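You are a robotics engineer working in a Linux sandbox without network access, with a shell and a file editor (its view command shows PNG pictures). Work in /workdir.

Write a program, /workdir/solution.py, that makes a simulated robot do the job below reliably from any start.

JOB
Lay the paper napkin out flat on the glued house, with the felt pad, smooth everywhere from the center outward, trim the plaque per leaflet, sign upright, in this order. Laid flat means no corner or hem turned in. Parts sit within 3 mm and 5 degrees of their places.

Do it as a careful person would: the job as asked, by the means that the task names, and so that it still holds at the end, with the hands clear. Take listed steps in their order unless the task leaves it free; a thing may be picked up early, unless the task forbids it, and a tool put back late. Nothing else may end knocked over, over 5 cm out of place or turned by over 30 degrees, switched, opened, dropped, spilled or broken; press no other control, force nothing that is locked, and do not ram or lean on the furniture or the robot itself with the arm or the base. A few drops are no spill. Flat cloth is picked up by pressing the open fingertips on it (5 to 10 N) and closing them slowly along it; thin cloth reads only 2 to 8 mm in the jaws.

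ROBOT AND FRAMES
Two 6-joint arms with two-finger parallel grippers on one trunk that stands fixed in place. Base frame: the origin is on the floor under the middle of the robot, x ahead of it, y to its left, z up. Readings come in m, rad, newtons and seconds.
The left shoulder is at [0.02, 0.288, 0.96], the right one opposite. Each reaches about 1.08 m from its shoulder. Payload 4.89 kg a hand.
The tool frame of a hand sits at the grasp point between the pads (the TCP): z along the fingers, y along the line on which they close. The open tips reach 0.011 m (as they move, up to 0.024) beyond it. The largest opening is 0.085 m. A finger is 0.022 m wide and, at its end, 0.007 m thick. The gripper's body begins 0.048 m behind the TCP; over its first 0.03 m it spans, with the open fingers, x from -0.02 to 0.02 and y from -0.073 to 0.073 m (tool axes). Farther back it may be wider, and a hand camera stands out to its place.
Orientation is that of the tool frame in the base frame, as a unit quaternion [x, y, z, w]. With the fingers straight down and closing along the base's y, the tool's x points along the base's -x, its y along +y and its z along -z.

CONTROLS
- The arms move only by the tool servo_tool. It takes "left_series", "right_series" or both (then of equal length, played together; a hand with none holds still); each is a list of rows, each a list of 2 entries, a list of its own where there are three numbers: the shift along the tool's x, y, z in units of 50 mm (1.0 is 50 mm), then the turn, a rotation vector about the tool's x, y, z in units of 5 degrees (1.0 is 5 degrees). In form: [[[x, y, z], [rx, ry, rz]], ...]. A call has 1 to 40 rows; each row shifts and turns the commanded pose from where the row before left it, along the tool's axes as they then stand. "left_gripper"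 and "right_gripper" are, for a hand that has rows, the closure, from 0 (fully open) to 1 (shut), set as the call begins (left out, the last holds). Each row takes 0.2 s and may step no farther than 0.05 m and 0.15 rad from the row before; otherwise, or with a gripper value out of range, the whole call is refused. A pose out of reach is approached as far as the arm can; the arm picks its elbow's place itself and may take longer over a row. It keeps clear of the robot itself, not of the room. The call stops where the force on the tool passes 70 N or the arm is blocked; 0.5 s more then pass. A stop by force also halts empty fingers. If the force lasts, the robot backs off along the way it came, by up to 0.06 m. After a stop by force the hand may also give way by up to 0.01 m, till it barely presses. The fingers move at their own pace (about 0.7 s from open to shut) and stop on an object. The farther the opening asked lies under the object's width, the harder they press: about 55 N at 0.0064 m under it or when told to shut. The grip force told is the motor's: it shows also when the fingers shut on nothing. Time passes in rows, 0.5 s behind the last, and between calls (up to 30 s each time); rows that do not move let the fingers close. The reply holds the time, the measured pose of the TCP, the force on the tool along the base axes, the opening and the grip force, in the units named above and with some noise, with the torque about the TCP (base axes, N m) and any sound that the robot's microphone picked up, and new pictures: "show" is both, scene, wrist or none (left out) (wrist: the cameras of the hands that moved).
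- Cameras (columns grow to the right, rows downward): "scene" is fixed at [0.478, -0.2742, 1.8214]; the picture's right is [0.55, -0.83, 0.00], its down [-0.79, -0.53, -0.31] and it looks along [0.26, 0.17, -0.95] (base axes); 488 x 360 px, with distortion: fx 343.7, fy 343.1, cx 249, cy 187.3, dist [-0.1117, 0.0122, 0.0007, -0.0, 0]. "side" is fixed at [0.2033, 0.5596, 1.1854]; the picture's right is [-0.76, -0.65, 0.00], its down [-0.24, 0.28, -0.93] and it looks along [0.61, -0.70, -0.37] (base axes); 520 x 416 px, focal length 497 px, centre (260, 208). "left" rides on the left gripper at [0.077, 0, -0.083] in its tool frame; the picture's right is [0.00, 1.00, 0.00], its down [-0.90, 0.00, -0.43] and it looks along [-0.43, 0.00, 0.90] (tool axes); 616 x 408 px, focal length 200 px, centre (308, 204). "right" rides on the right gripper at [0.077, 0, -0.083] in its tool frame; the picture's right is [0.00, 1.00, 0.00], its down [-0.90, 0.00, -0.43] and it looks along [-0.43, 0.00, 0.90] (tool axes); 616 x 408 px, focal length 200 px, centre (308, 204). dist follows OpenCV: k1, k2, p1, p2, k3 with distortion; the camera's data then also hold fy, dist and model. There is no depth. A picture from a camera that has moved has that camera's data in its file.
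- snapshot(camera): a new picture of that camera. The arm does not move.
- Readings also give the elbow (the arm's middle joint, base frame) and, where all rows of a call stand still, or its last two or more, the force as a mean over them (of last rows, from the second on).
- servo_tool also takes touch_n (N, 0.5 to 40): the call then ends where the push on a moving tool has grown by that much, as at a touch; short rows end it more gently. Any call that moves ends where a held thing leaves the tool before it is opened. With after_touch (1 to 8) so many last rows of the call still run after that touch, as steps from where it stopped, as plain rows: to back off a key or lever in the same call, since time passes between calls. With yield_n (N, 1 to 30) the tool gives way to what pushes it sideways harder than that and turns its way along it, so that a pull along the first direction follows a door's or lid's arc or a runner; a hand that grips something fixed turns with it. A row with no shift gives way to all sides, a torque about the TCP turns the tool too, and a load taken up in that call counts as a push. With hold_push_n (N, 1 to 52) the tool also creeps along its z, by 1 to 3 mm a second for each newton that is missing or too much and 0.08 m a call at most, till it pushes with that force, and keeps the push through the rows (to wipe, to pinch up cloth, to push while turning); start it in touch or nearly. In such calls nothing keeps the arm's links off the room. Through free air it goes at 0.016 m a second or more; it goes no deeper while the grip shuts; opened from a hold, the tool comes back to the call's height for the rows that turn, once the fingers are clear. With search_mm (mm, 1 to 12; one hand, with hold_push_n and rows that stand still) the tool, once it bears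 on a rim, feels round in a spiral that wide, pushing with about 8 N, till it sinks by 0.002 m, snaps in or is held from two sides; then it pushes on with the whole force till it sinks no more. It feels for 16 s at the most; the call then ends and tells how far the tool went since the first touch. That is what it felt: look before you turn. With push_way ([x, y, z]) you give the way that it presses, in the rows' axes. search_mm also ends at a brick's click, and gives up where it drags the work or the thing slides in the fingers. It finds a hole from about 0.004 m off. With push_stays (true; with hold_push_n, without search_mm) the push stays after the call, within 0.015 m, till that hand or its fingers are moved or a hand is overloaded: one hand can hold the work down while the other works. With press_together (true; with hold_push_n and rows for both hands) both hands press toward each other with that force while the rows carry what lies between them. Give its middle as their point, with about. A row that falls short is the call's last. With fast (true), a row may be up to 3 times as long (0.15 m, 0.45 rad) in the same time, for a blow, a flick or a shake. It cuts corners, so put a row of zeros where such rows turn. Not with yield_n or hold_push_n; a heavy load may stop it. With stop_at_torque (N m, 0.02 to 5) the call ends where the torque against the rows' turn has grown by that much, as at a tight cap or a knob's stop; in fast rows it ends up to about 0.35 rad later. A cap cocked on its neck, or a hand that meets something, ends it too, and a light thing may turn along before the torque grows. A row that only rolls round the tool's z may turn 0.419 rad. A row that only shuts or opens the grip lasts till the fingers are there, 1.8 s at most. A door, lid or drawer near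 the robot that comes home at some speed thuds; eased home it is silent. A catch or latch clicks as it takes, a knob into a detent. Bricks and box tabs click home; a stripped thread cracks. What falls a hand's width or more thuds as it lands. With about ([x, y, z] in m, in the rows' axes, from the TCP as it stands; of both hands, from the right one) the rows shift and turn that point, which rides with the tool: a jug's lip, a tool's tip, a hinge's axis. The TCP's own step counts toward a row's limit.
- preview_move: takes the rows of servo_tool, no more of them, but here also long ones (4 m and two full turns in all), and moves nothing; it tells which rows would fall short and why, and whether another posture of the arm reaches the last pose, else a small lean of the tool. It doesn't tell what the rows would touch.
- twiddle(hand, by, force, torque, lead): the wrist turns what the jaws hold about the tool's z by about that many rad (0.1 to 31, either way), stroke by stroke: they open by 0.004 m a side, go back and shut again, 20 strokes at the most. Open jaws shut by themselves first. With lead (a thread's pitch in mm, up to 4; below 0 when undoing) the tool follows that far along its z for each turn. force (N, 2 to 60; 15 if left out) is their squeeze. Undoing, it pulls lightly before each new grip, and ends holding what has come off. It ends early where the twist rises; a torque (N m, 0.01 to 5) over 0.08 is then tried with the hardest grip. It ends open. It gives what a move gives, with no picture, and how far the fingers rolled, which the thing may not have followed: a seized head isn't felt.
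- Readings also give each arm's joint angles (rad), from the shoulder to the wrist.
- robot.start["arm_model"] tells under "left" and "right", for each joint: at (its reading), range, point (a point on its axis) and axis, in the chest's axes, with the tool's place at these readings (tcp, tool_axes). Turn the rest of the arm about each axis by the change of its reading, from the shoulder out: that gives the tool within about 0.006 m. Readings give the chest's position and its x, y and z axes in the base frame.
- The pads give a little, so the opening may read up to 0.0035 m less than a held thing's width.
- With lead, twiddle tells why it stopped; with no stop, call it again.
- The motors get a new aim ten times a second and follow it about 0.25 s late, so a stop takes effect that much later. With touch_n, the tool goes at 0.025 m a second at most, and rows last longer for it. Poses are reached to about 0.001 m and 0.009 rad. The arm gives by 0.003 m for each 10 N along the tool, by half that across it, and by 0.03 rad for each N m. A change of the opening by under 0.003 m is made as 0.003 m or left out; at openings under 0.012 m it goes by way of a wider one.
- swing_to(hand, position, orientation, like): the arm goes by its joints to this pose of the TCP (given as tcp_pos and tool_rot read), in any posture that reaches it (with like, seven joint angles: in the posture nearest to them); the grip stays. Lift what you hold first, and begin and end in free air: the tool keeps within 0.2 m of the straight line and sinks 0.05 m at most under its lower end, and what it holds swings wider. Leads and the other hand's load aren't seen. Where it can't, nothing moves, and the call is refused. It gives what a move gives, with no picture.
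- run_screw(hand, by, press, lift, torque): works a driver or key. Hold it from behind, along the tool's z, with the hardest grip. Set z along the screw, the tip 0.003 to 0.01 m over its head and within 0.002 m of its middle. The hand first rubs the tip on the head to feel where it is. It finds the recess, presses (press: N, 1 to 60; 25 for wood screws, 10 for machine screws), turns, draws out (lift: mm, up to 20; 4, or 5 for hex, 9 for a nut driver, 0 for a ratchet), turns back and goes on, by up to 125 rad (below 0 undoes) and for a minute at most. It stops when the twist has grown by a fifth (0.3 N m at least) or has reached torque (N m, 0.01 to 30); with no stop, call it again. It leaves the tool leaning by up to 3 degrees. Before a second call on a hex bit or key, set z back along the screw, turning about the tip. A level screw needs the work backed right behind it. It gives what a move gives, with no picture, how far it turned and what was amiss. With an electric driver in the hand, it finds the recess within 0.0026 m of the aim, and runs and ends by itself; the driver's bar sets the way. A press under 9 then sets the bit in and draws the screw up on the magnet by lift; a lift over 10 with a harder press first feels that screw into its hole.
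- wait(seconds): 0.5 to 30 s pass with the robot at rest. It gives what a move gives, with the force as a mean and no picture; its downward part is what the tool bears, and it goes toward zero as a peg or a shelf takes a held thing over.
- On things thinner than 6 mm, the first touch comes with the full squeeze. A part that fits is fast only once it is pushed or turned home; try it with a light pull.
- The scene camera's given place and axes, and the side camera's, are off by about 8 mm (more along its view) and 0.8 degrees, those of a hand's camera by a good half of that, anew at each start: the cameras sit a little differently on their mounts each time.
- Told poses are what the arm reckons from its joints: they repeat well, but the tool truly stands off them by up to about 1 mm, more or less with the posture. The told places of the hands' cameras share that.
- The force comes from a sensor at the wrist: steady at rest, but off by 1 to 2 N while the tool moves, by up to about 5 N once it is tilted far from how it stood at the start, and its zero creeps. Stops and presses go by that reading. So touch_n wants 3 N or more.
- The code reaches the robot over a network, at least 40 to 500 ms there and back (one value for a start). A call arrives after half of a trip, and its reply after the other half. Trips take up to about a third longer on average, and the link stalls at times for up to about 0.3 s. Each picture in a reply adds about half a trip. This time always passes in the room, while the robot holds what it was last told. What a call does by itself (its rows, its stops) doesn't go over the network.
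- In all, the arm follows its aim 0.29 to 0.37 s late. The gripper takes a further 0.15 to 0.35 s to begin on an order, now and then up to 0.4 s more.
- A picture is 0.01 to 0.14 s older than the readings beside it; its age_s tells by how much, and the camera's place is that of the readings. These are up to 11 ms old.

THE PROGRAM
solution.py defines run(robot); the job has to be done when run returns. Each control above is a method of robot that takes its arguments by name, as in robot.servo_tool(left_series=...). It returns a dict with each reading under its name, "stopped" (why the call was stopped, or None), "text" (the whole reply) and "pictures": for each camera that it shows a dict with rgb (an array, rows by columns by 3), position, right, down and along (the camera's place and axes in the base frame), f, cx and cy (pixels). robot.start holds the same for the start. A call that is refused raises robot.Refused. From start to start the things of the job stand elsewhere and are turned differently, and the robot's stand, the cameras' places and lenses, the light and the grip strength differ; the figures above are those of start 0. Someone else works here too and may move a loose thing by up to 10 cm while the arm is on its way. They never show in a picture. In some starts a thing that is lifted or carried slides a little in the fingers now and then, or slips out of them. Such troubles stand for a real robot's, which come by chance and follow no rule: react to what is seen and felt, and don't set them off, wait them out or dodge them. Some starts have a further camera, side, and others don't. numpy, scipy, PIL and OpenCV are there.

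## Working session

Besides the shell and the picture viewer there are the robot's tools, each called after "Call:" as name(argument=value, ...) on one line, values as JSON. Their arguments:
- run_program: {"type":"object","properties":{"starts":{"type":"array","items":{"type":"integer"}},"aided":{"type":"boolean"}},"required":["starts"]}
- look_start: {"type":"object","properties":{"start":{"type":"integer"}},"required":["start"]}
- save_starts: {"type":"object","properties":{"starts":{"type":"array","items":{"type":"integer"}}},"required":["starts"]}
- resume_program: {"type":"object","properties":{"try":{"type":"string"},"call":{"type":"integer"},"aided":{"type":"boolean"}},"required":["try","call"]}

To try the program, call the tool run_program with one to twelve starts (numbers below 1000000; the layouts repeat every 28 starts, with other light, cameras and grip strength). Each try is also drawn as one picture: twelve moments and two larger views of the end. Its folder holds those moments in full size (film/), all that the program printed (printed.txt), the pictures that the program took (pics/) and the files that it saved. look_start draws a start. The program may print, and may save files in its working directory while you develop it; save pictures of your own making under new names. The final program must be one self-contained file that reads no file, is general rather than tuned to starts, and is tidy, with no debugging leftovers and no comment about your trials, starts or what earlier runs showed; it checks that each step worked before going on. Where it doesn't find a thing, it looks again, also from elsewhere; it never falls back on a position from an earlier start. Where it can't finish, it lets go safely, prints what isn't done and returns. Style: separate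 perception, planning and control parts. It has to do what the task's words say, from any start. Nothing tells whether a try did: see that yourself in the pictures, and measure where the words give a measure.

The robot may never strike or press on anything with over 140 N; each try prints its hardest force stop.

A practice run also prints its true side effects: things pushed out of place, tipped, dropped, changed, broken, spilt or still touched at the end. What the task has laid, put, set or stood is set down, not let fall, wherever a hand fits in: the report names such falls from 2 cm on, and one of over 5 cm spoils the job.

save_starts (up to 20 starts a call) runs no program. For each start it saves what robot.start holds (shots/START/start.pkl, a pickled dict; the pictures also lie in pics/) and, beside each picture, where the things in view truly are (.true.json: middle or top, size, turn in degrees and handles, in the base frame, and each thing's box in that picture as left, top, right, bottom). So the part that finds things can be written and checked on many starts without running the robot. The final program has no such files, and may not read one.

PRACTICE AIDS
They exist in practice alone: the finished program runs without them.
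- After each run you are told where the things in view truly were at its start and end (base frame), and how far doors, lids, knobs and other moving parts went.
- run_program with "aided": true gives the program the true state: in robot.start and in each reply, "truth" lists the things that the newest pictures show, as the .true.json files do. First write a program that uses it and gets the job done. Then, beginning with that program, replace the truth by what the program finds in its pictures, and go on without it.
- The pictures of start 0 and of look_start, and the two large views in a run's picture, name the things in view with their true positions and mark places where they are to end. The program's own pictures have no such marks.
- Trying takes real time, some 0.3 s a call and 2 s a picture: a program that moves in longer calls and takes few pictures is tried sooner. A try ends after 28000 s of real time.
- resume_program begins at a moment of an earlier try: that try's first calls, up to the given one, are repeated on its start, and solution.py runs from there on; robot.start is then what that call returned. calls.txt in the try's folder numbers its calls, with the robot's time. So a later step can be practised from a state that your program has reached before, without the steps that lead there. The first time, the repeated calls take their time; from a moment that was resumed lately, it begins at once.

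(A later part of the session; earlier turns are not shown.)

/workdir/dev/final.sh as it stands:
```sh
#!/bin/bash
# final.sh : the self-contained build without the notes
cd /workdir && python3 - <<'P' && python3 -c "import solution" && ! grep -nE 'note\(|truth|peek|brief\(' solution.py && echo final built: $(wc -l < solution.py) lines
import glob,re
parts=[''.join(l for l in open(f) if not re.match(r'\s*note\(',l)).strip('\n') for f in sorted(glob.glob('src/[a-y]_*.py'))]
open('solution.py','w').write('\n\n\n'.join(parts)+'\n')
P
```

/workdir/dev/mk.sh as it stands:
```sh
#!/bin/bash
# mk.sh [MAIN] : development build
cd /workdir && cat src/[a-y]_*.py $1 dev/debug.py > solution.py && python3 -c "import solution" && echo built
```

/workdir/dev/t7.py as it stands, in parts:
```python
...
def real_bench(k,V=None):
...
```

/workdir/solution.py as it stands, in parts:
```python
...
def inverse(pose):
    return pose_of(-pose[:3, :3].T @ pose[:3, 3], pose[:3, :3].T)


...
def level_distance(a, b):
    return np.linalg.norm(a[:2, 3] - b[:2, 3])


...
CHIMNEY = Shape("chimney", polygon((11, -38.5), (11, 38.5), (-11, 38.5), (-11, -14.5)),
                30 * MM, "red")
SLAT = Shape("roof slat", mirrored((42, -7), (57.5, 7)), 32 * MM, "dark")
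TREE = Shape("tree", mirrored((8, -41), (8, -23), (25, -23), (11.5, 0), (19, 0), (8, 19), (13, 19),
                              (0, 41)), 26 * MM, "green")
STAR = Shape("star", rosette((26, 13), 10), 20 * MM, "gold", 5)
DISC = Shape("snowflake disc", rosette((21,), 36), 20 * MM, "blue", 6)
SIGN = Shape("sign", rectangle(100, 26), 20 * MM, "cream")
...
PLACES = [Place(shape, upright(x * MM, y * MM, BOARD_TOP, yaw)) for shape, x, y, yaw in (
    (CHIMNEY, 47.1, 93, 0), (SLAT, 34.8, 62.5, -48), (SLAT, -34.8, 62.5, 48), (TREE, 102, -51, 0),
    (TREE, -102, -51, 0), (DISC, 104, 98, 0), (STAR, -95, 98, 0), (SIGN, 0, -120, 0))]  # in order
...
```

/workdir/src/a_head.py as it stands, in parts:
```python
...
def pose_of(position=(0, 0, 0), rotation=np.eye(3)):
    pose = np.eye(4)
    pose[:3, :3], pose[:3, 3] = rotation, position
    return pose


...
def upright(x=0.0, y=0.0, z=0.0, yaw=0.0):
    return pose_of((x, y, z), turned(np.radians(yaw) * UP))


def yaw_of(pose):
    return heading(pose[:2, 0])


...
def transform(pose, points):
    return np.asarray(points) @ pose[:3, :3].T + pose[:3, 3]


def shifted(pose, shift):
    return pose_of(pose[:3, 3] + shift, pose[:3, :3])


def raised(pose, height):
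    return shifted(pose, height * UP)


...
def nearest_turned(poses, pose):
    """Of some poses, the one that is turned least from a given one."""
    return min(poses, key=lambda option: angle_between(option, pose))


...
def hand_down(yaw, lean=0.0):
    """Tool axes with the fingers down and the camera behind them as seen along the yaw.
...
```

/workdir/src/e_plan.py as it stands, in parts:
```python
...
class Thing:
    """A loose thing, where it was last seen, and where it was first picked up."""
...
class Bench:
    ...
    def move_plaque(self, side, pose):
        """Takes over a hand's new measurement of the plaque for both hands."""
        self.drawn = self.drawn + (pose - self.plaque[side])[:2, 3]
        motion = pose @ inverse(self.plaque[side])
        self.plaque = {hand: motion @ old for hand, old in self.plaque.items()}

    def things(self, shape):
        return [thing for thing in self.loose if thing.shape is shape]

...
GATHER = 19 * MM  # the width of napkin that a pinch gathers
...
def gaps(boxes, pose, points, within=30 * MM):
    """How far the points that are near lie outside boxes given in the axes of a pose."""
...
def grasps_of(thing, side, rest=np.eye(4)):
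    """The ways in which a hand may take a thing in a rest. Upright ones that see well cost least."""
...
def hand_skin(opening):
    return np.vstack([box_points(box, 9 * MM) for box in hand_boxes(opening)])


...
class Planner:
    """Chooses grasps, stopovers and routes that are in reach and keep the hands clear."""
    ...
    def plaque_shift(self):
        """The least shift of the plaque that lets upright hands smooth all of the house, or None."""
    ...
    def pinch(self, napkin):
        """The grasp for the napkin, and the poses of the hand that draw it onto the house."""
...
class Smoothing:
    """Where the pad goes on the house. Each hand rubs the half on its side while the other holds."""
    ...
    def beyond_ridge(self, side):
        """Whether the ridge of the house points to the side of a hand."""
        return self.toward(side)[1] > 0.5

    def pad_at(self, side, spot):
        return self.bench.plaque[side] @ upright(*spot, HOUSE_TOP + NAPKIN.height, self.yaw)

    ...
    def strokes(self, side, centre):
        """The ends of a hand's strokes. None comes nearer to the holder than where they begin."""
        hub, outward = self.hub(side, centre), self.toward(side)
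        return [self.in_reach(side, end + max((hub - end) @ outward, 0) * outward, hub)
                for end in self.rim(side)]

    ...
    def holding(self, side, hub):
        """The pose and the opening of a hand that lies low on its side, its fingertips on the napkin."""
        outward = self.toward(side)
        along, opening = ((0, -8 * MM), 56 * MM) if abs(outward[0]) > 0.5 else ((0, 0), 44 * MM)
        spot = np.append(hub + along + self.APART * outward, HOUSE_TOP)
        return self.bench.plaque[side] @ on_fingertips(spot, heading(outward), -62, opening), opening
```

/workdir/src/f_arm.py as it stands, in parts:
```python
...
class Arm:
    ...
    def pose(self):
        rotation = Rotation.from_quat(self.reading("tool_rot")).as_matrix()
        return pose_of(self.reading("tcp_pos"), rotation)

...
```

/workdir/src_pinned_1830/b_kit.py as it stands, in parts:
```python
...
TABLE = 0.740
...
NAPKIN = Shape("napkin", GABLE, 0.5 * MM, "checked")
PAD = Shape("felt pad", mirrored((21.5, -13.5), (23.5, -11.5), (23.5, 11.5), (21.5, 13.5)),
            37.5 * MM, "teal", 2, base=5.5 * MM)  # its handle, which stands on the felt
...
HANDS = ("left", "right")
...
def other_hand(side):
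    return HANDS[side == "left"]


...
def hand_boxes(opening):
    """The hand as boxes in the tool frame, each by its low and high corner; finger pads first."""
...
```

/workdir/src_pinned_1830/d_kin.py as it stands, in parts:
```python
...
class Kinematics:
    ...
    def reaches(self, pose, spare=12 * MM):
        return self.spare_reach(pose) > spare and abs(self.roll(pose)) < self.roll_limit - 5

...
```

```bash
cd /workdir; dev/mk.sh; cat > dev/t49.py <<'P'
exec(open("dev/t23.py").read().rsplit("if __name__",1)[0])
for k in (0,1,2,9,7,19):
    B,T=real_bench(k); pl=Planner(B,K)
    for _ in range(3):
        s=pl.plaque_shift()
        if s is None: break
        B.move_plaque('left',shifted(B.plaque['left'],s))
    sm=Smoothing(B,K); pad=B.things(PAD)[0]
    out=[]
    for side in HANDS:
        lg=[x for x in grasps_of(pad,side) if x.light][0]
        hub=sm.hub(side,sm.CENTRE); hp,op=sm.holding(other_hand(side),hub)
        skin=transform(hp,hand_skin(op)); best=1; bestpad=1
        for e in sm.strokes(side,sm.CENTRE):
            for s in np.linspace(hub,e,6):
                P=sm.pad_at(side,s); tool=nearest_turned([P@t@lg.tool for t in PAD.turns],pose_of(rotation=hand_down(0)))
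                for h in (0,.015):
                    best=min(best,gaps(hand_boxes(lg.width),raised(tool,h),skin).min())
                bestpad=min(bestpad,gaps(np.array([[[-.0275,-.0175,0],[.0275,.0175,.006]]]),P,skin).min())
        out.append('%s hand %.1f pad %.1f reach %s'%(side,best*1e3,bestpad*1e3,K[other_hand(side)].reaches(hp)))
    nap=B.things(NAPKIN)[0]
    nap.pose=upright(*nap.pose[:3,3],yaw_of(B.plaque['left']))
    g,way=pl.pinch(nap); hp,op=sm.holding(other_hand(g.side),sm.hub(g.side,sm.CENTRE))
    print(k,out,'pinch',g.side,'%.1f'%(1e3*gaps(hand_boxes(GATHER),way[-1],transform(hp,hand_skin(op))).min()),sm.beyond_ridge(other_hand(g.side)))
P
python3 dev/t49.py
```

```text
builtTraceback (most recent call last):
  File "/workdir/dev/t49.py", line 21, in <module>
    nap=B.things(NAPKIN)[0]
        ~~~~~~~~~~~~~~~~^^^
IndexError: list index out of range
```

```bash
cd /workdir; grep -n "def real_bench" -A22 dev/t*.py | head -50; python3 - <<'P'
s=open('/workdir/dev/t49.py').read()
s=s.replace("""    nap=B.things(NAPKIN)[0]
    nap.pose=upright(*nap.pose[:3,3],yaw_of(B.plaque['left']))
""","""    nap=Thing(NAPKIN,upright(.75,.3,TABLE,yaw_of(B.plaque['left'])))
""")
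open('/workdir/dev/t49.py','w').write(s)
P
python3 dev/t49.py
```

```text
dev/t7.py:9:def real_bench(k,V=None):
dev/t7.py-10-    import os
dev/t7.py-11-    B,T=bench_of(k); f='/workdir/exp/clutter%d.pkl'%k
dev/t7.py-12-    if not os.path.exists(f):
dev/t7.py-13-        run=[d for d in sorted(glob.glob('/workdir/runs/0[78]*_start*')) if int(d.split('start')[1])%28==k and os.path.exists(d+'/log.pkl') and len(pickle.load(open(d+'/log.pkl','rb')))>16]
dev/t7.py-14-        if not run: return B,T
dev/t7.py-15-        V=logviews(run[-1].split('/')[-1]); P=B.plaque['left']
dev/t7.py-16-        known=[(BOARD,P),(HOUSE,P),(NAPKIN,truth_pose(T['paper napkin']))]+[(t.shape,t.pose) for t in B.loose]
dev/t7.py-17-        pickle.dump(survey_clutter(V[:6],known,find_worktop(V[:6],P),P),open(f,'wb'))
dev/t7.py-18-    B.clutter,B.inland=pickle.load(open(f,'rb')); return B,T
dev/t7.py-19-if __name__=='__main__':
dev/t7.py-20-  for k in range(28):
dev/t7.py-21-    B,T=bench_of(k); pl=Planner(B,K); out=[]; t=time.time()
dev/t7.py-22-    for sh,place in PLACES:
dev/t7.py-23-        aims=aims_at(sh,B.plaque['left']@place)
dev/t7.py-24-        c,g,p=min((pl.transfer(th,aims) for th in B.loose if th.shape is sh),key=lambda o:o[0])
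dev/t7.py-25-        s=''
dev/t7.py-26-        if c>3.5:
dev/t7.py-27-            th=[th for th in B.loose if th.shape is sh][0]
dev/t7.py-28-            c2,g2,p2=pl.transfer(th,pl.stopovers(th,aims)); s='(via %.1f)'%c2
dev/t7.py-29-            g=g or g2
dev/t7.py-30-        out.append('%s%s%+d %.1f%s'%(sh.name[:2],g.side[0].upper(),round(np.degrees(np.arcsin(-g.tool[2,0]))),c,s) if g else 'NONE '+sh.name)
dev/t7.py-31-        B.loose.remove(g.thing if g else th); B.fitted.append((sh,place))
0 ['left hand 6.9 pad 19.7 reach True', 'right hand 5.7 pad 19.7 reach True'] pinch left 14.4 False
1 ['left hand 5.7 pad 19.7 reach True', 'right hand 5.7 pad 19.7 reach True'] pinch left 14.0 False
2 ['left hand 5.7 pad 19.7 reach True', 'right hand 8.9 pad 19.7 reach True'] pinch left 30.0 False
9 ['left hand 5.7 pad 19.7 reach True', 'right hand 9.0 pad 19.7 reach True'] pinch left -35.2 True
7 ['left hand 5.7 pad 19.7 reach True', 'right hand 5.7 pad 19.7 reach True'] pinch left 30.0 False
19 ['left hand 5.7 pad 19.7 reach True', 'right hand 5.7 pad 19.7 reach True'] pinch left 14.0 False
```

```bash
cd /workdir; dev/final.sh; awk 'length>110' solution.py; cp solution.py final_2300.py
```

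```text
final built: 2541 lines
```

Call:
run_program(starts=[224,225,226,227,228,229,230,231,232,233,234,235])

```text
start 224: the program ran to its end; ended at 1048 s after 616 calls; force stops 0; side effects: none; picture: runs/103_start224/film.png
truly, at the start (base frame, m): paper napkin middle [0.732, 0.122, 0.741], its own corners [[0.664, 0.176, 0.74], [0.664, 0.068, 0.74], [0.772, 0.068, 0.74], [0.773, 0.176, 0.741]], 100% lying open; glued house top [0.809, -0.078, 0.778], turned -92.0 degrees; felt pad middle [0.817, 0.26, 0.759], turned 142.0 degrees; plaque middle [0.821, -0.079, 0.759], turned -92.0 degrees; roof slat middle [0.624, -0.313, 0.756], turned -74.0 degrees; roof slat middle [0.675, -0.582, 0.756], turned -158.0 degrees; chimney middle [0.958, -0.334, 0.755], turned -16.0 degrees; flat tree middle [0.78, -0.322, 0.753], turned -85.0 degrees; flat tree middle [0.745, -0.436, 0.753], turned 5.0 degrees; star middle [0.889, -0.496, 0.75], turned -143.0 degrees; snowflake disc middle [0.628, 0.052, 0.75], turned 173.0 degrees; noel sign middle [0.696, -0.305, 0.75], turned 103.0 degrees; gold tree middle [0.677, 0.307, 0.772], turned 180.0 degrees; tiny house middle [0.677, 0.375, 0.773], turned -84.0 degrees
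truly, at the end (base frame, m): paper napkin middle [0.78, -0.078, 0.779], its own corners [[0.714, -0.022, 0.779], [0.713, -0.129, 0.784], [0.815, -0.127, 0.778], [0.816, -0.038, 0.787]], 95% lying open; glued house top [0.782, -0.079, 0.778], turned -92.0 degrees; felt pad middle [0.817, 0.259, 0.759], turned 142.0 degrees; plaque middle [0.794, -0.079, 0.759], turned -92.0 degrees; roof slat middle [0.856, -0.115, 0.774], turned -139.0 degrees; roof slat middle [0.858, -0.046, 0.774], turned -44.0 degrees; chimney middle [0.885, -0.129, 0.773], turned -92.0 degrees; flat tree middle [0.74, -0.179, 0.771], turned -92.0 degrees; flat tree middle [0.746, 0.025, 0.771], turned -92.0 degrees; star middle [0.893, 0.011, 0.768], turned 124.0 degrees; snowflake disc middle [0.889, -0.186, 0.768], turned -152.0 degrees; noel sign middle [0.674, -0.075, 0.768], turned -93.0 degrees; favor base middle [0.675, 0.48, 0.753], turned -90.0 degrees; tiny house middle [0.677, 0.375, 0.773], turned -84.0 degrees; gold tree middle [0.677, 0.307, 0.772], turned 180.0 degrees
The napkin is laid and smoothed, and the plaque is trimmed.

start 225: the program ran to its end; ended at 1178 s after 633 calls; force stops 0; side effects: none; picture: runs/103_start225/film.png
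truly, at the start (base frame, m): paper napkin middle [0.732, 0.222, 0.741], its own corners [[0.664, 0.276, 0.74], [0.664, 0.168, 0.74], [0.772, 0.168, 0.74], [0.773, 0.276, 0.741]], 100% lying open; glued house top [0.793, -0.001, 0.778], turned -95.0 degrees; felt pad middle [0.857, 0.266, 0.759], turned -132.0 degrees; plaque middle [0.805, -0.002, 0.759], turned -95.0 degrees; roof slat middle [0.87, -0.259, 0.756], turned 80.0 degrees; roof slat middle [0.719, -0.481, 0.756], turned 167.0 degrees; chimney middle [0.642, -0.357, 0.755], turned -8.0 degrees; flat tree middle [0.774, -0.243, 0.753], turned -72.0 degrees; flat tree middle [0.731, -0.349, 0.753], turned 28.0 degrees; star middle [0.673, -0.212, 0.75], turned -96.0 degrees; snowflake disc middle [0.72, 0.314, 0.75], turned -100.0 degrees; noel sign middle [0.952, -0.396, 0.75], turned 171.0 degrees; gold tree middle [0.677, 0.407, 0.772], turned 180.0 degrees; tiny house middle [0.677, 0.475, 0.773], turned -84.0 degrees
truly, at the end (base frame, m): paper napkin middle [0.787, -0.001, 0.779], its own corners [[0.723, 0.057, 0.781], [0.719, -0.05, 0.784], [0.82, -0.053, 0.778], [0.826, 0.039, 0.789]], 99% lying open; glued house top [0.792, -0.002, 0.778], turned -95.0 degrees; felt pad middle [0.857, 0.265, 0.759], turned -131.0 degrees; plaque middle [0.804, -0.003, 0.759], turned -95.0 degrees; roof slat middle [0.869, 0.026, 0.774], turned -47.0 degrees; roof slat middle [0.863, -0.043, 0.774], turned -144.0 degrees; chimney middle [0.892, -0.058, 0.773], turned -96.0 degrees; flat tree middle [0.744, -0.099, 0.771], turned -95.0 degrees; flat tree middle [0.763, 0.104, 0.771], turned -95.0 degrees; star middle [0.91, 0.085, 0.768], turned -24.0 degrees; snowflake disc middle [0.892, -0.115,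 0.768], turned -95.0 degrees; noel sign middle [0.684, 0.008, 0.768], turned -96.0 degrees; tiny house middle [0.677, 0.475, 0.773], turned -84.0 degrees; gold tree middle [0.677, 0.407, 0.772], turned 180.0 degrees; favor base middle [0.675, 0.58, 0.753], turned -90.0 degrees
The napkin is laid and smoothed, and the plaque is trimmed.

start 226: the program ran to its end; ended at 1292 s after 719 calls; force stops 0; side effects: none; picture: runs/103_start226/film.png
truly, at the start (base frame, m): paper napkin middle [0.732, 0.222, 0.741], its own corners [[0.664, 0.276, 0.74], [0.664, 0.168, 0.74], [0.772, 0.168, 0.74], [0.773, 0.276, 0.741]], 100% lying open; glued house top [0.861, 0.005, 0.778], turned 2.0 degrees; felt pad middle [0.896, 0.276, 0.759], turned 34.0 degrees; plaque middle [0.861, 0.017, 0.759], turned 2.0 degrees; roof slat middle [0.678, -0.089, 0.756], turned -69.0 degrees; roof slat middle [0.813, -0.239, 0.756], turned -81.0 degrees; chimney middle [0.802, -0.346, 0.755], turned 107.0 degrees; flat tree middle [0.714, -0.217, 0.753], turned 177.0 degrees; flat tree middle [0.994, -0.257, 0.753], turned -16.0 degrees; star middle [0.859, -0.422, 0.75], turned -19.0 degrees; snowflake disc middle [0.621, 0.188, 0.75], turned -41.0 degrees; noel sign middle [0.691, -0.433, 0.75], turned 131.0 degrees; gold tree middle [0.677, 0.407, 0.772], turned 180.0 degrees; tiny house middle [0.677, 0.475, 0.773], turned -84.0 degrees; favor base middle [0.675, 0.58, 0.753], turned -90.0 degrees
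truly, at the end (base frame, m): paper napkin middle [0.836, 0.01, 0.779], its own corners [[0.785, -0.059, 0.781], [0.892, -0.054, 0.778], [0.88, 0.05, 0.78], [0.789, 0.047, 0.781]], 100% lying open; glued house top [0.837, 0.013, 0.778], turned 1.0 degrees; felt pad middle [0.895, 0.276, 0.759], turned 35.0 degrees; plaque middle [0.837, 0.025, 0.759], turned 1.0 degrees; roof slat middle [0.87, 0.088, 0.774], turned -47.0 degrees; roof slat middle [0.801, 0.087, 0.774], turned 49.0 degrees; chimney middle [0.881, 0.118, 0.773], turned 0.0 degrees; flat tree middle [0.94, -0.023, 0.771], turned 1.0 degrees; flat tree middle [0.736, -0.028, 0.771], turned 1.0 degrees; star middle [0.741, 0.121, 0.768], turned -70.0 degrees; snowflake disc middle [0.938, 0.126, 0.768], turned -179.0 degrees; noel sign middle [0.84, -0.095, 0.768], turned 1.0 degrees; tiny house middle [0.677, 0.475, 0.773], turned -84.0 degrees; gold tree middle [0.677, 0.407, 0.772], turned 180.0 degrees; favor base middle [0.675, 0.58, 0.753], turned -90.0 degrees
the star slipped from the right hand; trying again
The napkin is laid and smoothed, and the plaque is trimmed.

start 227: the program ran to its end; ended at 1250 s after 678 calls; force stops 0; side effects: none; picture: runs/103_start227/film.png
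truly, at the start (base frame, m): paper napkin middle [0.732, 0.222, 0.741], its own corners [[0.664, 0.276, 0.74], [0.664, 0.168, 0.74], [0.772, 0.168, 0.74], [0.772, 0.276, 0.741]], 100% lying open; glued house top [0.765, 0.014, 0.778], turned -89.0 degrees; felt pad middle [0.902, 0.368, 0.759], turned 14.0 degrees; plaque middle [0.777, 0.014, 0.759], turned -89.0 degrees; roof slat middle [0.832, -0.328, 0.756], turned 160.0 degrees; roof slat middle [0.717, -0.399, 0.756], turned -58.0 degrees; chimney middle [0.67, -0.194, 0.755], turned 4.0 degrees; flat tree middle [0.771, -0.221, 0.753], turned -179.0 degrees; flat tree middle [0.929, -0.194, 0.753], turned -35.0 degrees; star middle [0.841, -0.426, 0.75], turned 75.0 degrees; snowflake disc middle [0.64, 0.355, 0.75], turned 94.0 degrees; noel sign middle [0.682, -0.489, 0.75], turned 178.0 degrees; gold tree middle [0.677, 0.407, 0.772], turned -180.0 degrees; tiny house middle [0.677, 0.475, 0.773], turned -84.0 degrees
truly, at the end (base frame, m): paper napkin middle [0.76, 0.015, 0.779], its own corners [[0.693, 0.065, 0.786], [0.695, -0.038, 0.778], [0.797, -0.032, 0.782], [0.794, 0.057, 0.788]], 97% lying open; glued house top [0.764, 0.014, 0.778], turned -89.0 degrees; felt pad middle [0.902, 0.368, 0.759], turned 14.0 degrees; plaque middle [0.776, 0.015, 0.759], turned -89.0 degrees; roof slat middle [0.84, -0.018, 0.774], turned -137.0 degrees; roof slat middle [0.838, 0.051, 0.774], turned -41.0 degrees; chimney middle [0.87, -0.03, 0.773], turned -89.0 degrees; flat tree middle [0.722, 0.115, 0.771], turned -88.0 degrees; flat tree middle [0.728, -0.089, 0.771], turned -89.0 degrees; star middle [0.872, 0.114, 0.768], turned -16.0 degrees; snowflake disc middle [0.877, -0.087, 0.768], turned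 152.0 degrees; noel sign middle [0.656, 0.012, 0.768], turned -89.0 degrees; tiny house middle [0.677, 0.475, 0.773], turned -84.0 degrees; gold tree middle [0.677, 0.407, 0.772], turned -180.0 degrees; favor base middle [0.675, 0.58, 0.753], turned -90.0 degrees
the roof slat slipped from the right hand; trying again
the tree slipped from the right hand; trying again
the sign slipped from the right hand; trying again
The napkin is laid and smoothed, and the plaque is trimmed.

start 228: the program ran to its end; ended at 1232 s after 690 calls; force stops 0; side effects: none; picture: runs/103_start228/film.png
truly, at the start (base frame, m): paper napkin middle [0.732, 0.222, 0.741], its own corners [[0.664, 0.276, 0.74], [0.664, 0.168, 0.74], [0.772, 0.168, 0.74], [0.773, 0.276, 0.741]], 100% lying open; glued house top [0.797, -0.001, 0.778], turned -91.0 degrees; felt pad middle [0.797, 0.327, 0.759], turned 149.0 degrees; plaque middle [0.809, -0.002, 0.759], turned -91.0 degrees; roof slat middle [0.644, -0.235, 0.756], turned 111.0 degrees; roof slat middle [0.805, -0.454, 0.756], turned -83.0 degrees; chimney middle [0.682, -0.473, 0.755], turned 59.0 degrees; flat tree middle [0.928, -0.213, 0.753], turned -66.0 degrees; flat tree middle [0.891, -0.331, 0.753], turned 125.0 degrees; star middle [0.693, -0.367, 0.75], turned -150.0 degrees; snowflake disc middle [0.664, 0.339, 0.75], turned -132.0 degrees; noel sign middle [0.749, -0.261, 0.75], turned -117.0 degrees; gold tree middle [0.677, 0.407, 0.772], turned 180.0 degrees; tiny house middle [0.677, 0.475, 0.773], turned -84.0 degrees
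truly, at the end (base frame, m): paper napkin middle [0.79, 0.0, 0.779], its own corners [[0.725, 0.056, 0.782], [0.722, -0.05, 0.785], [0.826, -0.048, 0.785], [0.827, 0.041, 0.783]], 98% lying open; glued house top [0.794, -0.003, 0.778], turned -91.0 degrees; felt pad middle [0.797, 0.327, 0.759], turned 149.0 degrees; plaque middle [0.806, -0.003, 0.759], turned -91.0 degrees; roof slat middle [0.868, -0.038, 0.774], turned -139.0 degrees; roof slat middle [0.869, 0.031, 0.774], turned -43.0 degrees; chimney middle [0.898, -0.051, 0.773], turned -91.0 degrees; flat tree middle [0.753, -0.104, 0.771], turned -90.0 degrees; flat tree middle [0.756, 0.1, 0.771], turned -91.0 degrees; star middle [0.903, 0.089, 0.768], turned 126.0 degrees; snowflake disc middle [0.902, -0.108, 0.768], turned -151.0 degrees; noel sign middle [0.686, -0.001, 0.768], turned -90.0 degrees; tiny house middle [0.677, 0.475, 0.773], turned -84.0 degrees; gold tree middle [0.677, 0.407, 0.772], turned 180.0 degrees; favor base middle [0.675, 0.58, 0.753], turned -90.0 degrees
the felt pad slipped from the left hand; trying again
The napkin is laid and smoothed, and the plaque is trimmed.

start 229: the program ran to its end; ended at 1270 s after 652 calls; force stops 0; side effects: none; picture: runs/103_start229/film.png
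truly, at the start (base frame, m): paper napkin middle [0.732, 0.222, 0.741], its own corners [[0.664, 0.276, 0.74], [0.664, 0.168, 0.74], [0.772, 0.168, 0.74], [0.773, 0.276, 0.741]], 100% lying open; glued house top [0.753, 0.012, 0.778], turned -92.0 degrees; felt pad middle [0.85, 0.346, 0.759], turned 143.0 degrees; plaque middle [0.765, 0.012, 0.759], turned -92.0 degrees; roof slat middle [0.633, -0.208, 0.756], turned -87.0 degrees; roof slat middle [0.778, -0.456, 0.756], turned -169.0 degrees; chimney middle [0.709, -0.346, 0.755], turned -44.0 degrees; flat tree middle [0.773, -0.193, 0.753], turned -178.0 degrees; flat tree middle [0.883, -0.365, 0.753], turned 95.0 degrees; star middle [0.885, -0.197, 0.75], turned -171.0 degrees; snowflake disc middle [0.726, 0.334, 0.75], turned 167.0 degrees; noel sign middle [0.692, -0.2, 0.75], turned -87.0 degrees; gold tree middle [0.677, 0.407, 0.772], turned 180.0 degrees; tiny house middle [0.677, 0.475, 0.773], turned -84.0 degrees
truly, at the end (base frame, m): paper napkin middle [0.751, 0.012, 0.78], its own corners [[0.684, 0.065, 0.783], [0.687, -0.042, 0.784], [0.789, -0.031, 0.79], [0.787, 0.054, 0.79]], 100% lying open; glued house top [0.753, 0.012, 0.778], turned -91.0 degrees; felt pad middle [0.849, 0.347, 0.759], turned 142.0 degrees; plaque middle [0.765, 0.012, 0.759], turned -91.0 degrees; roof slat middle [0.829, 0.046, 0.774], turned -43.0 degrees; roof slat middle [0.827, -0.024, 0.774], turned -139.0 degrees; chimney middle [0.857, -0.037, 0.773], turned -92.0 degrees; flat tree middle [0.712, -0.089, 0.771], turned -91.0 degrees; flat tree middle [0.716, 0.115, 0.771], turned -92.0 degrees; star middle [0.864, 0.104, 0.768], turned 125.0 degrees; snowflake disc middle [0.861, -0.094, 0.768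], turned -91.0 degrees; noel sign middle [0.646, 0.014, 0.768], turned -92.0 degrees; tiny house middle [0.677, 0.475, 0.773], turned -84.0 degrees; gold tree middle [0.677, 0.407, 0.772], turned 180.0 degrees; favor base middle [0.675, 0.58, 0.753], turned -90.0 degrees
The napkin is laid and smoothed, and the plaque is trimmed.

start 230: the program ran to its end; ended at 1134 s after 606 calls; force stops 0; side effects: none; picture: runs/103_start230/film.png
truly, at the start (base frame, m): paper napkin middle [0.732, 0.222, 0.741], its own corners [[0.664, 0.276, 0.74], [0.664, 0.168, 0.74], [0.772, 0.168, 0.74], [0.773, 0.276, 0.741]], 100% lying open; glued house top [0.78, 0.021, 0.778], turned -91.0 degrees; felt pad middle [0.873, 0.216, 0.759], turned 81.0 degrees; plaque middle [0.792, 0.02, 0.759], turned -91.0 degrees; roof slat middle [0.711, -0.258, 0.756], turned -85.0 degrees; roof slat middle [0.683, -0.412, 0.756], turned -92.0 degrees; chimney middle [0.835, -0.45, 0.755], turned -145.0 degrees; flat tree middle [0.815, -0.188, 0.753], turned 85.0 degrees; flat tree middle [0.627, -0.365, 0.753], turned 178.0 degrees; star middle [0.993, -0.17, 0.75], turned 5.0 degrees; snowflake disc middle [0.816, 0.322, 0.75], turned 162.0 degrees; noel sign middle [0.932, -0.369, 0.75], turned -169.0 degrees; gold tree middle [0.677, 0.407, 0.772], turned 180.0 degrees
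truly, at the end (base frame, m): paper napkin middle [0.776, 0.02, 0.779], its own corners [[0.709, 0.075, 0.784], [0.709, -0.03, 0.784], [0.812, -0.028, 0.782], [0.813, 0.064, 0.786]], 100% lying open; glued house top [0.78, 0.019, 0.778], turned -91.0 degrees; felt pad middle [0.872, 0.215, 0.759], turned 82.0 degrees; plaque middle [0.792, 0.019, 0.759], turned -91.0 degrees; roof slat middle [0.853, -0.018, 0.774], turned -140.0 degrees; roof slat middle [0.855, 0.052, 0.774], turned -43.0 degrees; chimney middle [0.883, -0.03, 0.773], turned -92.0 degrees; flat tree middle [0.743, 0.122, 0.771], turned -91.0 degrees; flat tree middle [0.738, -0.082, 0.771], turned -91.0 degrees; star middle [0.89, 0.113, 0.768], turned 52.0 degrees; snowflake disc middle [0.888, -0.088, 0.768], turned -92.0 degrees; noel sign middle [0.671, 0.021, 0.768], turned -91.0 degrees; tiny house middle [0.677, 0.475, 0.773], turned -84.0 degrees; gold tree middle [0.677, 0.407, 0.772], turned 180.0 degrees; favor base middle [0.675, 0.58, 0.753], turned -90.0 degrees
The napkin is laid and smoothed, and the plaque is trimmed.

start 231: the program ran to its end; ended at 1190 s after 645 calls; force stops 0; side effects: none; picture: runs/103_start231/film.png
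truly, at the start (base frame, m): paper napkin middle [0.782, 0.122, 0.741], its own corners [[0.714, 0.176, 0.74], [0.714, 0.068, 0.74], [0.822, 0.068, 0.74], [0.823, 0.176, 0.741]], 100% lying open; glued house top [0.832, -0.121, 0.778], turned 2.0 degrees; felt pad middle [0.816, 0.245, 0.759], turned -115.0 degrees; plaque middle [0.831, -0.109, 0.759], turned 2.0 degrees; roof slat middle [0.691, -0.448, 0.756], turned 78.0 degrees; roof slat middle [0.765, -0.588, 0.756], turned -19.0 degrees; chimney middle [0.768, -0.505, 0.755], turned -123.0 degrees; flat tree middle [0.924, -0.349, 0.753], turned -61.0 degrees; flat tree middle [0.796, -0.422, 0.753], turned 94.0 degrees; star middle [0.829, -0.33, 0.75], turned -174.0 degrees; snowflake disc middle [0.723, 0.224, 0.75], turned 92.0 degrees; noel sign middle [0.74, -0.327, 0.75], turned -93.0 degrees; gold tree middle [0.727, 0.307, 0.772], turned 180.0 degrees; tiny house middle [0.727, 0.375, 0.773], turned -84.0 degrees
truly, at the end (base frame, m): paper napkin middle [0.794, -0.101, 0.779], its own corners [[0.741, -0.169, 0.778], [0.848, -0.167, 0.778], [0.844, -0.059, 0.778], [0.755, -0.067, 0.792]], 98% lying open; glued house top [0.796, -0.099, 0.778], turned 1.0 degrees; felt pad middle [0.814, 0.246, 0.759], turned -113.0 degrees; plaque middle [0.795, -0.087, 0.759], turned 1.0 degrees; roof slat middle [0.761, -0.025, 0.774], turned 48.0 degrees; roof slat middle [0.829, -0.024, 0.774], turned -48.0 degrees; chimney middle [0.842, 0.006, 0.773], turned 1.0 degrees; flat tree middle [0.694, -0.139, 0.771], turned 0.0 degrees; flat tree middle [0.898, -0.137, 0.771], turned -1.0 degrees; star middle [0.701, 0.008, 0.768], turned -143.0 degrees; snowflake disc middle [0.898, 0.012, 0.768],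 turned -120.0 degrees; noel sign middle [0.797, -0.207, 0.768], turned 0.0 degrees; favor base middle [0.725, 0.48, 0.753], turned -90.0 degrees; tiny house middle [0.727, 0.375, 0.773], turned -84.0 degrees
The napkin is laid and smoothed, and the plaque is trimmed.

start 232: the program ran to its end; ended at 1208 s after 607 calls; force stops 0; side effects: none; picture: runs/103_start232/film.png
truly, at the start (base frame, m): paper napkin middle [0.732, 0.222, 0.741], its own corners [[0.664, 0.276, 0.74], [0.664, 0.168, 0.74], [0.772, 0.168, 0.74], [0.773, 0.276, 0.741]], 100% lying open; glued house top [0.775, 0.0, 0.778], turned -90.0 degrees; felt pad middle [0.786, 0.362, 0.759], turned -101.0 degrees; plaque middle [0.787, 0.0, 0.759], turned -90.0 degrees; roof slat middle [0.937, -0.246, 0.756], turned 132.0 degrees; roof slat middle [0.867, -0.412, 0.756], turned -168.0 degrees; chimney middle [0.724, -0.301, 0.755], turned -180.0 degrees; flat tree middle [0.774, -0.197, 0.753], turned 175.0 degrees; flat tree middle [0.785, -0.304, 0.753], turned -1.0 degrees; star middle [0.647, -0.288, 0.75], turned -20.0 degrees; snowflake disc middle [0.907, 0.202, 0.75], turned -117.0 degrees; noel sign middle [0.679, -0.18, 0.75], turned -20.0 degrees; gold tree middle [0.677, 0.407, 0.772], turned 180.0 degrees
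truly, at the end (base frame, m): paper napkin middle [0.772, 0.001, 0.779], its own corners [[0.706, 0.055, 0.786], [0.708, -0.051, 0.785], [0.811, -0.049, 0.778], [0.808, 0.041, 0.785]], 98% lying open; glued house top [0.775, 0.0, 0.778], turned -90.0 degrees; felt pad middle [0.787, 0.362, 0.759], turned -101.0 degrees; plaque middle [0.787, 0.0, 0.759], turned -90.0 degrees; roof slat middle [0.849, 0.034, 0.774], turned -42.0 degrees; roof slat middle [0.849, -0.035, 0.774], turned -138.0 degrees; chimney middle [0.879, -0.048, 0.773], turned -90.0 degrees; flat tree middle [0.736, 0.103, 0.771], turned -90.0 degrees; flat tree middle [0.735, -0.102, 0.771], turned -90.0 degrees; star middle [0.886, 0.097, 0.768], turned -18.0 degrees; snowflake disc middle [0.884, -0.105, 0.768], turned -90.0 degrees; noel sign middle [0.667, 0.001, 0.768], turned -91.0 degrees; tiny house middle [0.677, 0.475, 0.773], turned -84.0 degrees; gold tree middle [0.677, 0.407, 0.772], turned 180.0 degrees; favor base middle [0.675, 0.58, 0.753], turned -90.0 degrees
The napkin is laid and smoothed, and the plaque is trimmed.

start 233: the program ran to its end; ended at 1244 s after 639 calls; force stops 0; side effects: none; picture: runs/103_start233/film.png
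truly, at the start (base frame, m): paper napkin middle [0.732, 0.222, 0.741], its own corners [[0.664, 0.276, 0.74], [0.664, 0.168, 0.74], [0.772, 0.168, 0.74], [0.773, 0.276, 0.741]], 100% lying open; glued house top [0.854, 0.011, 0.778], turned 176.0 degrees; felt pad middle [0.762, 0.322, 0.759], turned 109.0 degrees; plaque middle [0.853, -0.001, 0.759], turned 176.0 degrees; roof slat middle [0.668, -0.212, 0.756], turned -166.0 degrees; roof slat middle [0.69, -0.305, 0.756], turned 141.0 degrees; chimney middle [0.884, -0.436, 0.755], turned 113.0 degrees; flat tree middle [0.789, -0.226, 0.753], turned -167.0 degrees; flat tree middle [0.957, -0.32, 0.753], turned -169.0 degrees; star middle [0.931, -0.231, 0.75], turned -90.0 degrees; snowflake disc middle [0.672, 0.329, 0.75], turned -127.0 degrees; noel sign middle [0.665, 0.027, 0.75], turned -73.0 degrees; gold tree middle [0.677, 0.407, 0.772], turned 180.0 degrees
truly, at the end (base frame, m): paper napkin middle [0.846, 0.024, 0.779], its own corners [[0.91, 0.082, 0.78], [0.804, 0.097, 0.779], [0.792, -0.008, 0.779], [0.885, -0.02, 0.787]], 100% lying open; glued house top [0.842, 0.021, 0.778], turned 176.0 degrees; felt pad middle [0.763, 0.322, 0.759], turned 110.0 degrees; plaque middle [0.841, 0.009, 0.759], turned 176.0 degrees; roof slat middle [0.802, -0.051, 0.774], turned 128.0 degrees; roof slat middle [0.871, -0.056, 0.774], turned -136.0 degrees; chimney middle [0.788, -0.08, 0.773], turned 176.0 degrees; flat tree middle [0.743, 0.067, 0.771], turned 176.0 degrees; flat tree middle [0.947, 0.052, 0.771], turned 176.0 degrees; star middle [0.93, -0.097, 0.768], turned -112.0 degrees; snowflake disc middle [0.731, -0.081, 0.768], turned 175.0 degrees; noel sign middle [0.851, 0.128, 0.768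], turned 176.0 degrees; tiny house middle [0.677, 0.475, 0.773], turned -84.0 degrees; gold tree middle [0.677, 0.407, 0.772], turned 180.0 degrees; favor base middle [0.675, 0.58, 0.753], turned -90.0 degrees
The napkin is laid and smoothed, and the plaque is trimmed.

start 234: the program ran to its end; ended at 1206 s after 621 calls; force stops 0; side effects: none; picture: runs/103_start234/film.png
truly, at the start (base frame, m): paper napkin middle [0.732, 0.222, 0.741], its own corners [[0.664, 0.276, 0.74], [0.664, 0.168, 0.74], [0.772, 0.168, 0.74], [0.773, 0.276, 0.741]], 100% lying open; glued house top [0.841, -0.007, 0.778], turned 86.0 degrees; felt pad middle [0.863, 0.243, 0.759], turned -116.0 degrees; plaque middle [0.829, -0.006, 0.759], turned 86.0 degrees; roof slat middle [0.767, -0.258, 0.756], turned 70.0 degrees; roof slat middle [0.683, -0.462, 0.756], turned -169.0 degrees; chimney middle [0.74, -0.382, 0.755], turned -91.0 degrees; flat tree middle [0.876, -0.279, 0.753], turned -75.0 degrees; flat tree middle [0.858, -0.436, 0.753], turned -122.0 degrees; star middle [0.656, -0.361, 0.75], turned 80.0 degrees; snowflake disc middle [0.636, 0.296, 0.75], turned 93.0 degrees; noel sign middle [0.687, -0.254, 0.75], turned -94.0 degrees; gold tree middle [0.677, 0.407, 0.772], turned 180.0 degrees; tiny house middle [0.677, 0.475, 0.773], turned -84.0 degrees
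truly, at the end (base frame, m): paper napkin middle [0.755, -0.019, 0.779], its own corners [[0.822, -0.074, 0.782], [0.823, 0.033, 0.778], [0.716, 0.032, 0.78], [0.718, -0.062, 0.781]], 100% lying open; glued house top [0.749, -0.019, 0.778], turned 87.0 degrees; felt pad middle [0.863, 0.245, 0.759], turned -117.0 degrees; plaque middle [0.737, -0.019, 0.759], turned 87.0 degrees; roof slat middle [0.677, 0.019, 0.774], turned 39.0 degrees; roof slat middle [0.672, -0.05, 0.774], turned 135.0 degrees; chimney middle [0.648, 0.033, 0.773], turned 87.0 degrees; flat tree middle [0.794, 0.08, 0.771], turned 86.0 degrees; flat tree middle [0.783, -0.123, 0.771], turned 87.0 degrees; star middle [0.632, -0.108, 0.768], turned 87.0 degrees; snowflake disc middle [0.645, 0.09, 0.768], turned 26.0 degrees; noel sign middle [0.857, -0.025, 0.768], turned 87.0 degrees; tiny house middle [0.677, 0.475, 0.773], turned -84.0 degrees; gold tree middle [0.677, 0.407, 0.772], turned 180.0 degrees; favor base middle [0.675, 0.58, 0.753], turned -90.0 degrees
The napkin is laid and smoothed, and the plaque is trimmed.

start 235: the program ran to its end; ended at 1076 s after 579 calls; force stops 0; side effects: none; picture: runs/103_start235/film.png
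truly, at the start (base frame, m): paper napkin middle [0.732, 0.172, 0.741], its own corners [[0.664, 0.226, 0.74], [0.664, 0.118, 0.74], [0.772, 0.118, 0.74], [0.772, 0.226, 0.741]], 100% lying open; glued house top [0.781, -0.043, 0.778], turned -89.0 degrees; felt pad middle [0.904, 0.295, 0.759], turned -116.0 degrees; plaque middle [0.793, -0.043, 0.759], turned -89.0 degrees; roof slat middle [0.642, -0.283, 0.756], turned -102.0 degrees; roof slat middle [0.899, -0.447, 0.756], turned 148.0 degrees; chimney middle [0.679, -0.514, 0.755], turned -179.0 degrees; flat tree middle [0.772, -0.264, 0.753], turned -176.0 degrees; flat tree middle [0.88, -0.252, 0.753], turned -179.0 degrees; star middle [0.646, -0.425, 0.75], turned -101.0 degrees; snowflake disc middle [0.664, 0.284, 0.75], turned -62.0 degrees; noel sign middle [0.71, -0.354, 0.75], turned 95.0 degrees; gold tree middle [0.677, 0.357, 0.772], turned -180.0 degrees; tiny house middle [0.677, 0.425, 0.773], turned -84.0 degrees
truly, at the end (base frame, m): paper napkin middle [0.778, -0.044, 0.779], its own corners [[0.708, 0.005, 0.778], [0.717, -0.102, 0.785], [0.816, -0.088, 0.784], [0.812, 0.002, 0.785]], 100% lying open; glued house top [0.782, -0.043, 0.778], turned -89.0 degrees; felt pad middle [0.905, 0.295, 0.759], turned -116.0 degrees; plaque middle [0.794, -0.043, 0.759], turned -89.0 degrees; roof slat middle [0.856, -0.007, 0.774], turned -41.0 degrees; roof slat middle [0.858, -0.076, 0.774], turned -137.0 degrees; chimney middle [0.887, -0.088, 0.773], turned -89.0 degrees; flat tree middle [0.745, -0.146, 0.771], turned -88.0 degrees; flat tree middle [0.74, 0.058, 0.771], turned -89.0 degrees; star middle [0.888, 0.056, 0.768], turned 55.0 degrees; snowflake disc middle [0.894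, -0.145, 0.768], turned -29.0 degrees; noel sign middle [0.674, -0.046, 0.768], turned -89.0 degrees; tiny house middle [0.677, 0.425, 0.773], turned -84.0 degrees; favor base middle [0.675, 0.53, 0.753], turned -90.0 degrees; gold tree middle [0.677, 0.357, 0.772], turned -180.0 degrees
The napkin is laid and smoothed, and the plaque is trimmed.
```

```bash
cd /workdir; cmp solution.py final_2300.py && echo same; ls runs/103_start224 runs/103_start224/film; cat dev/endnap.py | head -40; cat runs/103_start224/printed.txt
```

```text
same
runs/103_start224:
calls.txt
film
film.png
pics
printed.txt
solution.py

runs/103_start224/film:
00_0s.png
01_37s.png
02_84s.png
03_130s.png
04_187s.png
05_260s.png
06_324s.png
07_452s.png
08_621s.png
09_765s.png
10_894s.png
11_1048s.png
exec(open('/workdir/dev/lib.py').read())
ims=[]
for run in sys.argv[2:]:
    V=logviews(run); 
    for p in range(len(V)-1,0,-1):
        v=V[p]; T=[t for t in v.truth if t['name']=='plaque']
        P=truth_pose(T[0])
        if not v.held and np.linalg.norm(v.pose[:2,3]-P[:2,3])<.09 and v.pose[2,3]>.93: break
    A=Area((-.075,-.10),(.075,.10),.0006); im=sample(v.rgb,v.pixels_of(A,P@upright(z=HOUSE_TOP)))[::-1,:,::-1].clip(0,255).astype(np.uint8).copy()
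    cv2.putText(im,run[9:],(3,14),0,.5,(0,255,0),1); ims.append(im)
sheet(ims,int(sys.argv[1]))
The napkin is laid and smoothed, and the plaque is trimmed.
```

View /workdir/runs/103_start224/film.png

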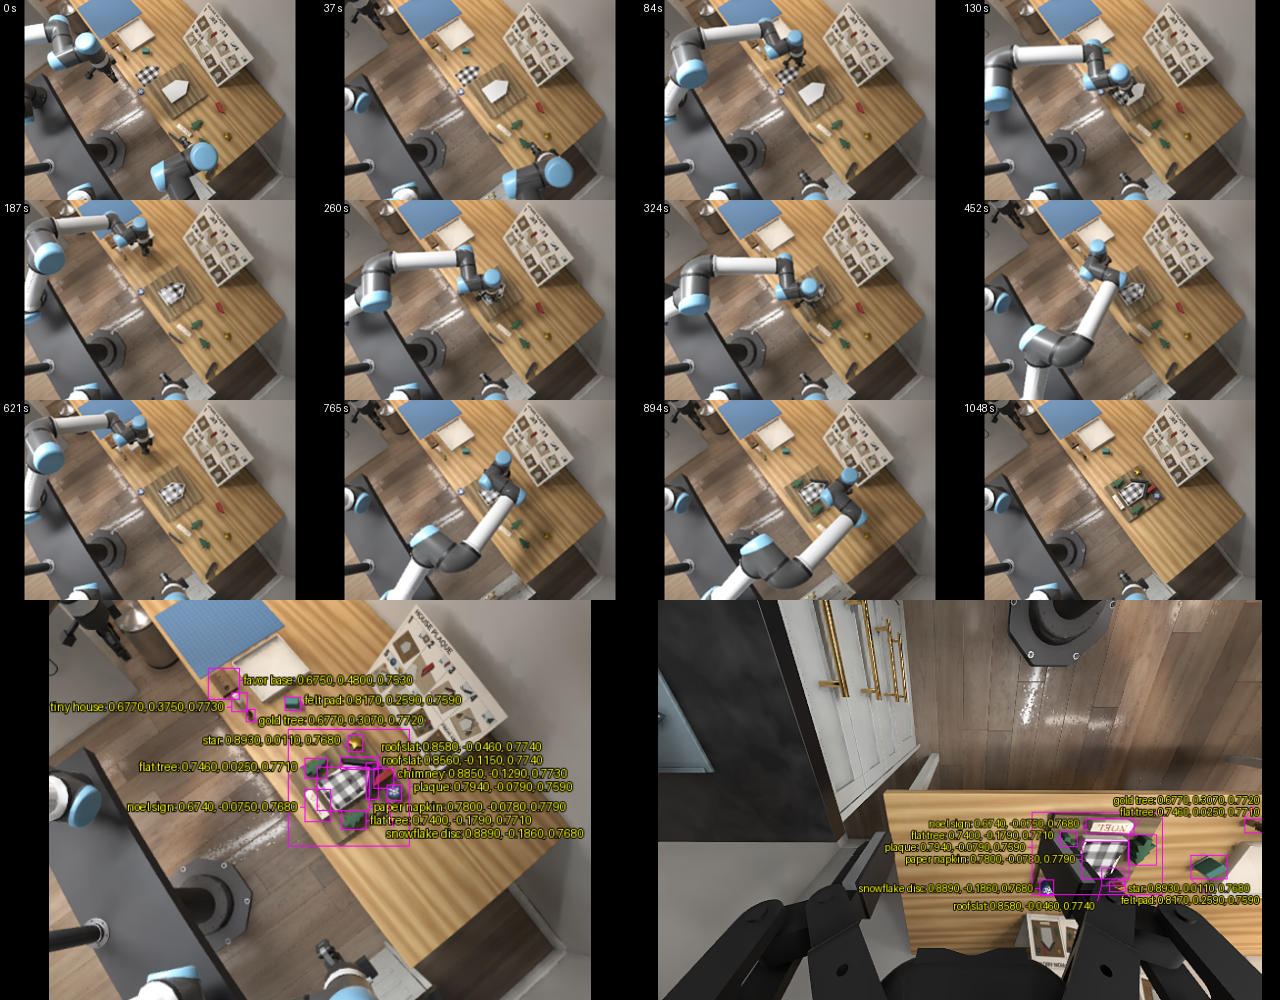

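```bash
cd /workdir; cat > /tmp/m103.py <<'P'
import numpy as np
from solution import *
# plaque (x,y,yaw); slat,slat,chimney,tree,tree,star,disc,sign  (true end poses as told)
D={224:[(.794,-.079,-92),(.856,-.115,-139),(.858,-.046,-44),(.885,-.129,-92),(.74,-.179,-92),(.746,.025,-92),(.893,.011,124),(.889,-.186,-152),(.674,-.075,-93)],
225:[(.804,-.003,-95),(.869,.026,-47),(.863,-.043,-144),(.892,-.058,-96),(.744,-.099,-95),(.763,.104,-95),(.91,.085,-24),(.892,-.115,-95),(.684,.008,-96)],
226:[(.837,.025,1),(.87,.088,-47),(.801,.087,49),(.881,.118,0),(.94,-.023,1),(.736,-.028,1),(.741,.121,-70),(.938,.126,-179),(.84,-.095,1)],
227:[(.776,.015,-89),(.84,-.018,-137),(.838,.051,-41),(.87,-.03,-89),(.722,.115,-88),(.728,-.089,-89),(.872,.114,-16),(.877,-.087,152),(.656,.012,-89)],
228:[(.806,-.003,-91),(.868,-.038,-139),(.869,.031,-43),(.898,-.051,-91),(.753,-.104,-90),(.756,.1,-91),(.903,.089,126),(.902,-.108,-151),(.686,-.001,-90)],
229:[(.765,.012,-91),(.829,.046,-43),(.827,-.024,-139),(.857,-.037,-92),(.712,-.089,-91),(.716,.115,-92),(.864,.104,125),(.861,-.094,-91),(.646,.014,-92)],
230:[(.792,.019,-91),(.853,-.018,-140),(.855,.052,-43),(.883,-.03,-92),(.743,.122,-91),(.738,-.082,-91),(.89,.113,52),(.888,-.088,-92),(.671,.021,-91)],
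231:[(.795,-.087,1),(.761,-.025,48),(.829,-.024,-48),(.842,.006,1),(.694,-.139,0),(.898,-.137,-1),(.701,.008,-143),(.898,.012,-120),(.797,-.207,0)],
232:[(.787,0,-90),(.849,.034,-42),(.849,-.035,-138),(.879,-.048,-90),(.736,.103,-90),(.735,-.102,-90),(.886,.097,-18),(.884,-.105,-90),(.667,.001,-91)],
233:[(.841,.009,176),(.802,-.051,128),(.871,-.056,-136),(.788,-.08,176),(.743,.067,176),(.947,.052,176),(.93,-.097,-112),(.731,-.081,175),(.851,.128,176)],
234:[(.737,-.019,87),(.677,.019,39),(.672,-.05,135),(.648,.033,87),(.794,.08,86),(.783,-.123,87),(.632,-.108,87),(.645,.09,26),(.857,-.025,87)],
235:[(.794,-.043,-89),(.856,-.007,-41),(.858,-.076,-137),(.887,-.088,-89),(.745,-.146,-88),(.74,.058,-89),(.888,.056,55),(.894,-.145,-29),(.674,-.046,-89)]}
for k,(p,*parts) in D.items():
    P=upright(p[0],p[1],0,p[2]); e=[]
    for sh,(x,y,a) in zip((SLAT,SLAT,CHIMNEY,TREE,TREE,STAR,DISC,SIGN),parts):
        off=(sh.outline.max(0)+sh.outline.min(0))/2; T=inverse(P)@upright(x,y,0,a)@upright(*-off)
        pl=min((q for q in PLACES if q.shape is sh),key=lambda q:level_distance(q.pose,T)); per=360/sh.symmetry
        e.append((level_distance(pl.pose,T)*1e3,abs((yaw_of(T)-yaw_of(pl.pose)+per/2)%per-per/2)))
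    print(k,'worst %.1f mm %.0f deg'%tuple(np.max(e,0)))
P
PYTHONPATH=. python3 /tmp/m103.py
cat > dev/ends.py <<'P'
import sys,glob,json,cv2,numpy as np
ims=[]
for d in sorted(glob.glob('/workdir/runs/%s_start*'%sys.argv[1])):
    f=sorted(glob.glob(d+'/pics/*.png'),key=lambda s:int(s.split('/')[-1].split('_')[0]))[-1]
    im=cv2.imread(f)[40:330,130:490]; im=cv2.resize(im,None,fx=1.25,fy=1.25,interpolation=cv2.INTER_CUBIC)[::-1,::-1].copy()
    cv2.putText(im,d[-3:],(4,18),0,.6,(0,255,0),2); ims.append(im)
while len(ims)%4: ims.append(0*ims[0])
cv2.imwrite('/workdir/v/a.png',np.vstack([np.hstack(ims[i:i+4]) for i in range(0,len(ims),4)]))
P
python3 dev/ends.py 103
```

```text
Traceback (most recent call last):
  File "/tmp/m103.py", line 2, in <module>
    from solution import *
  File "/workdir/solution.py", line 12, in <module>
    import cv2
ModuleNotFoundError: No module named 'cv2'
```

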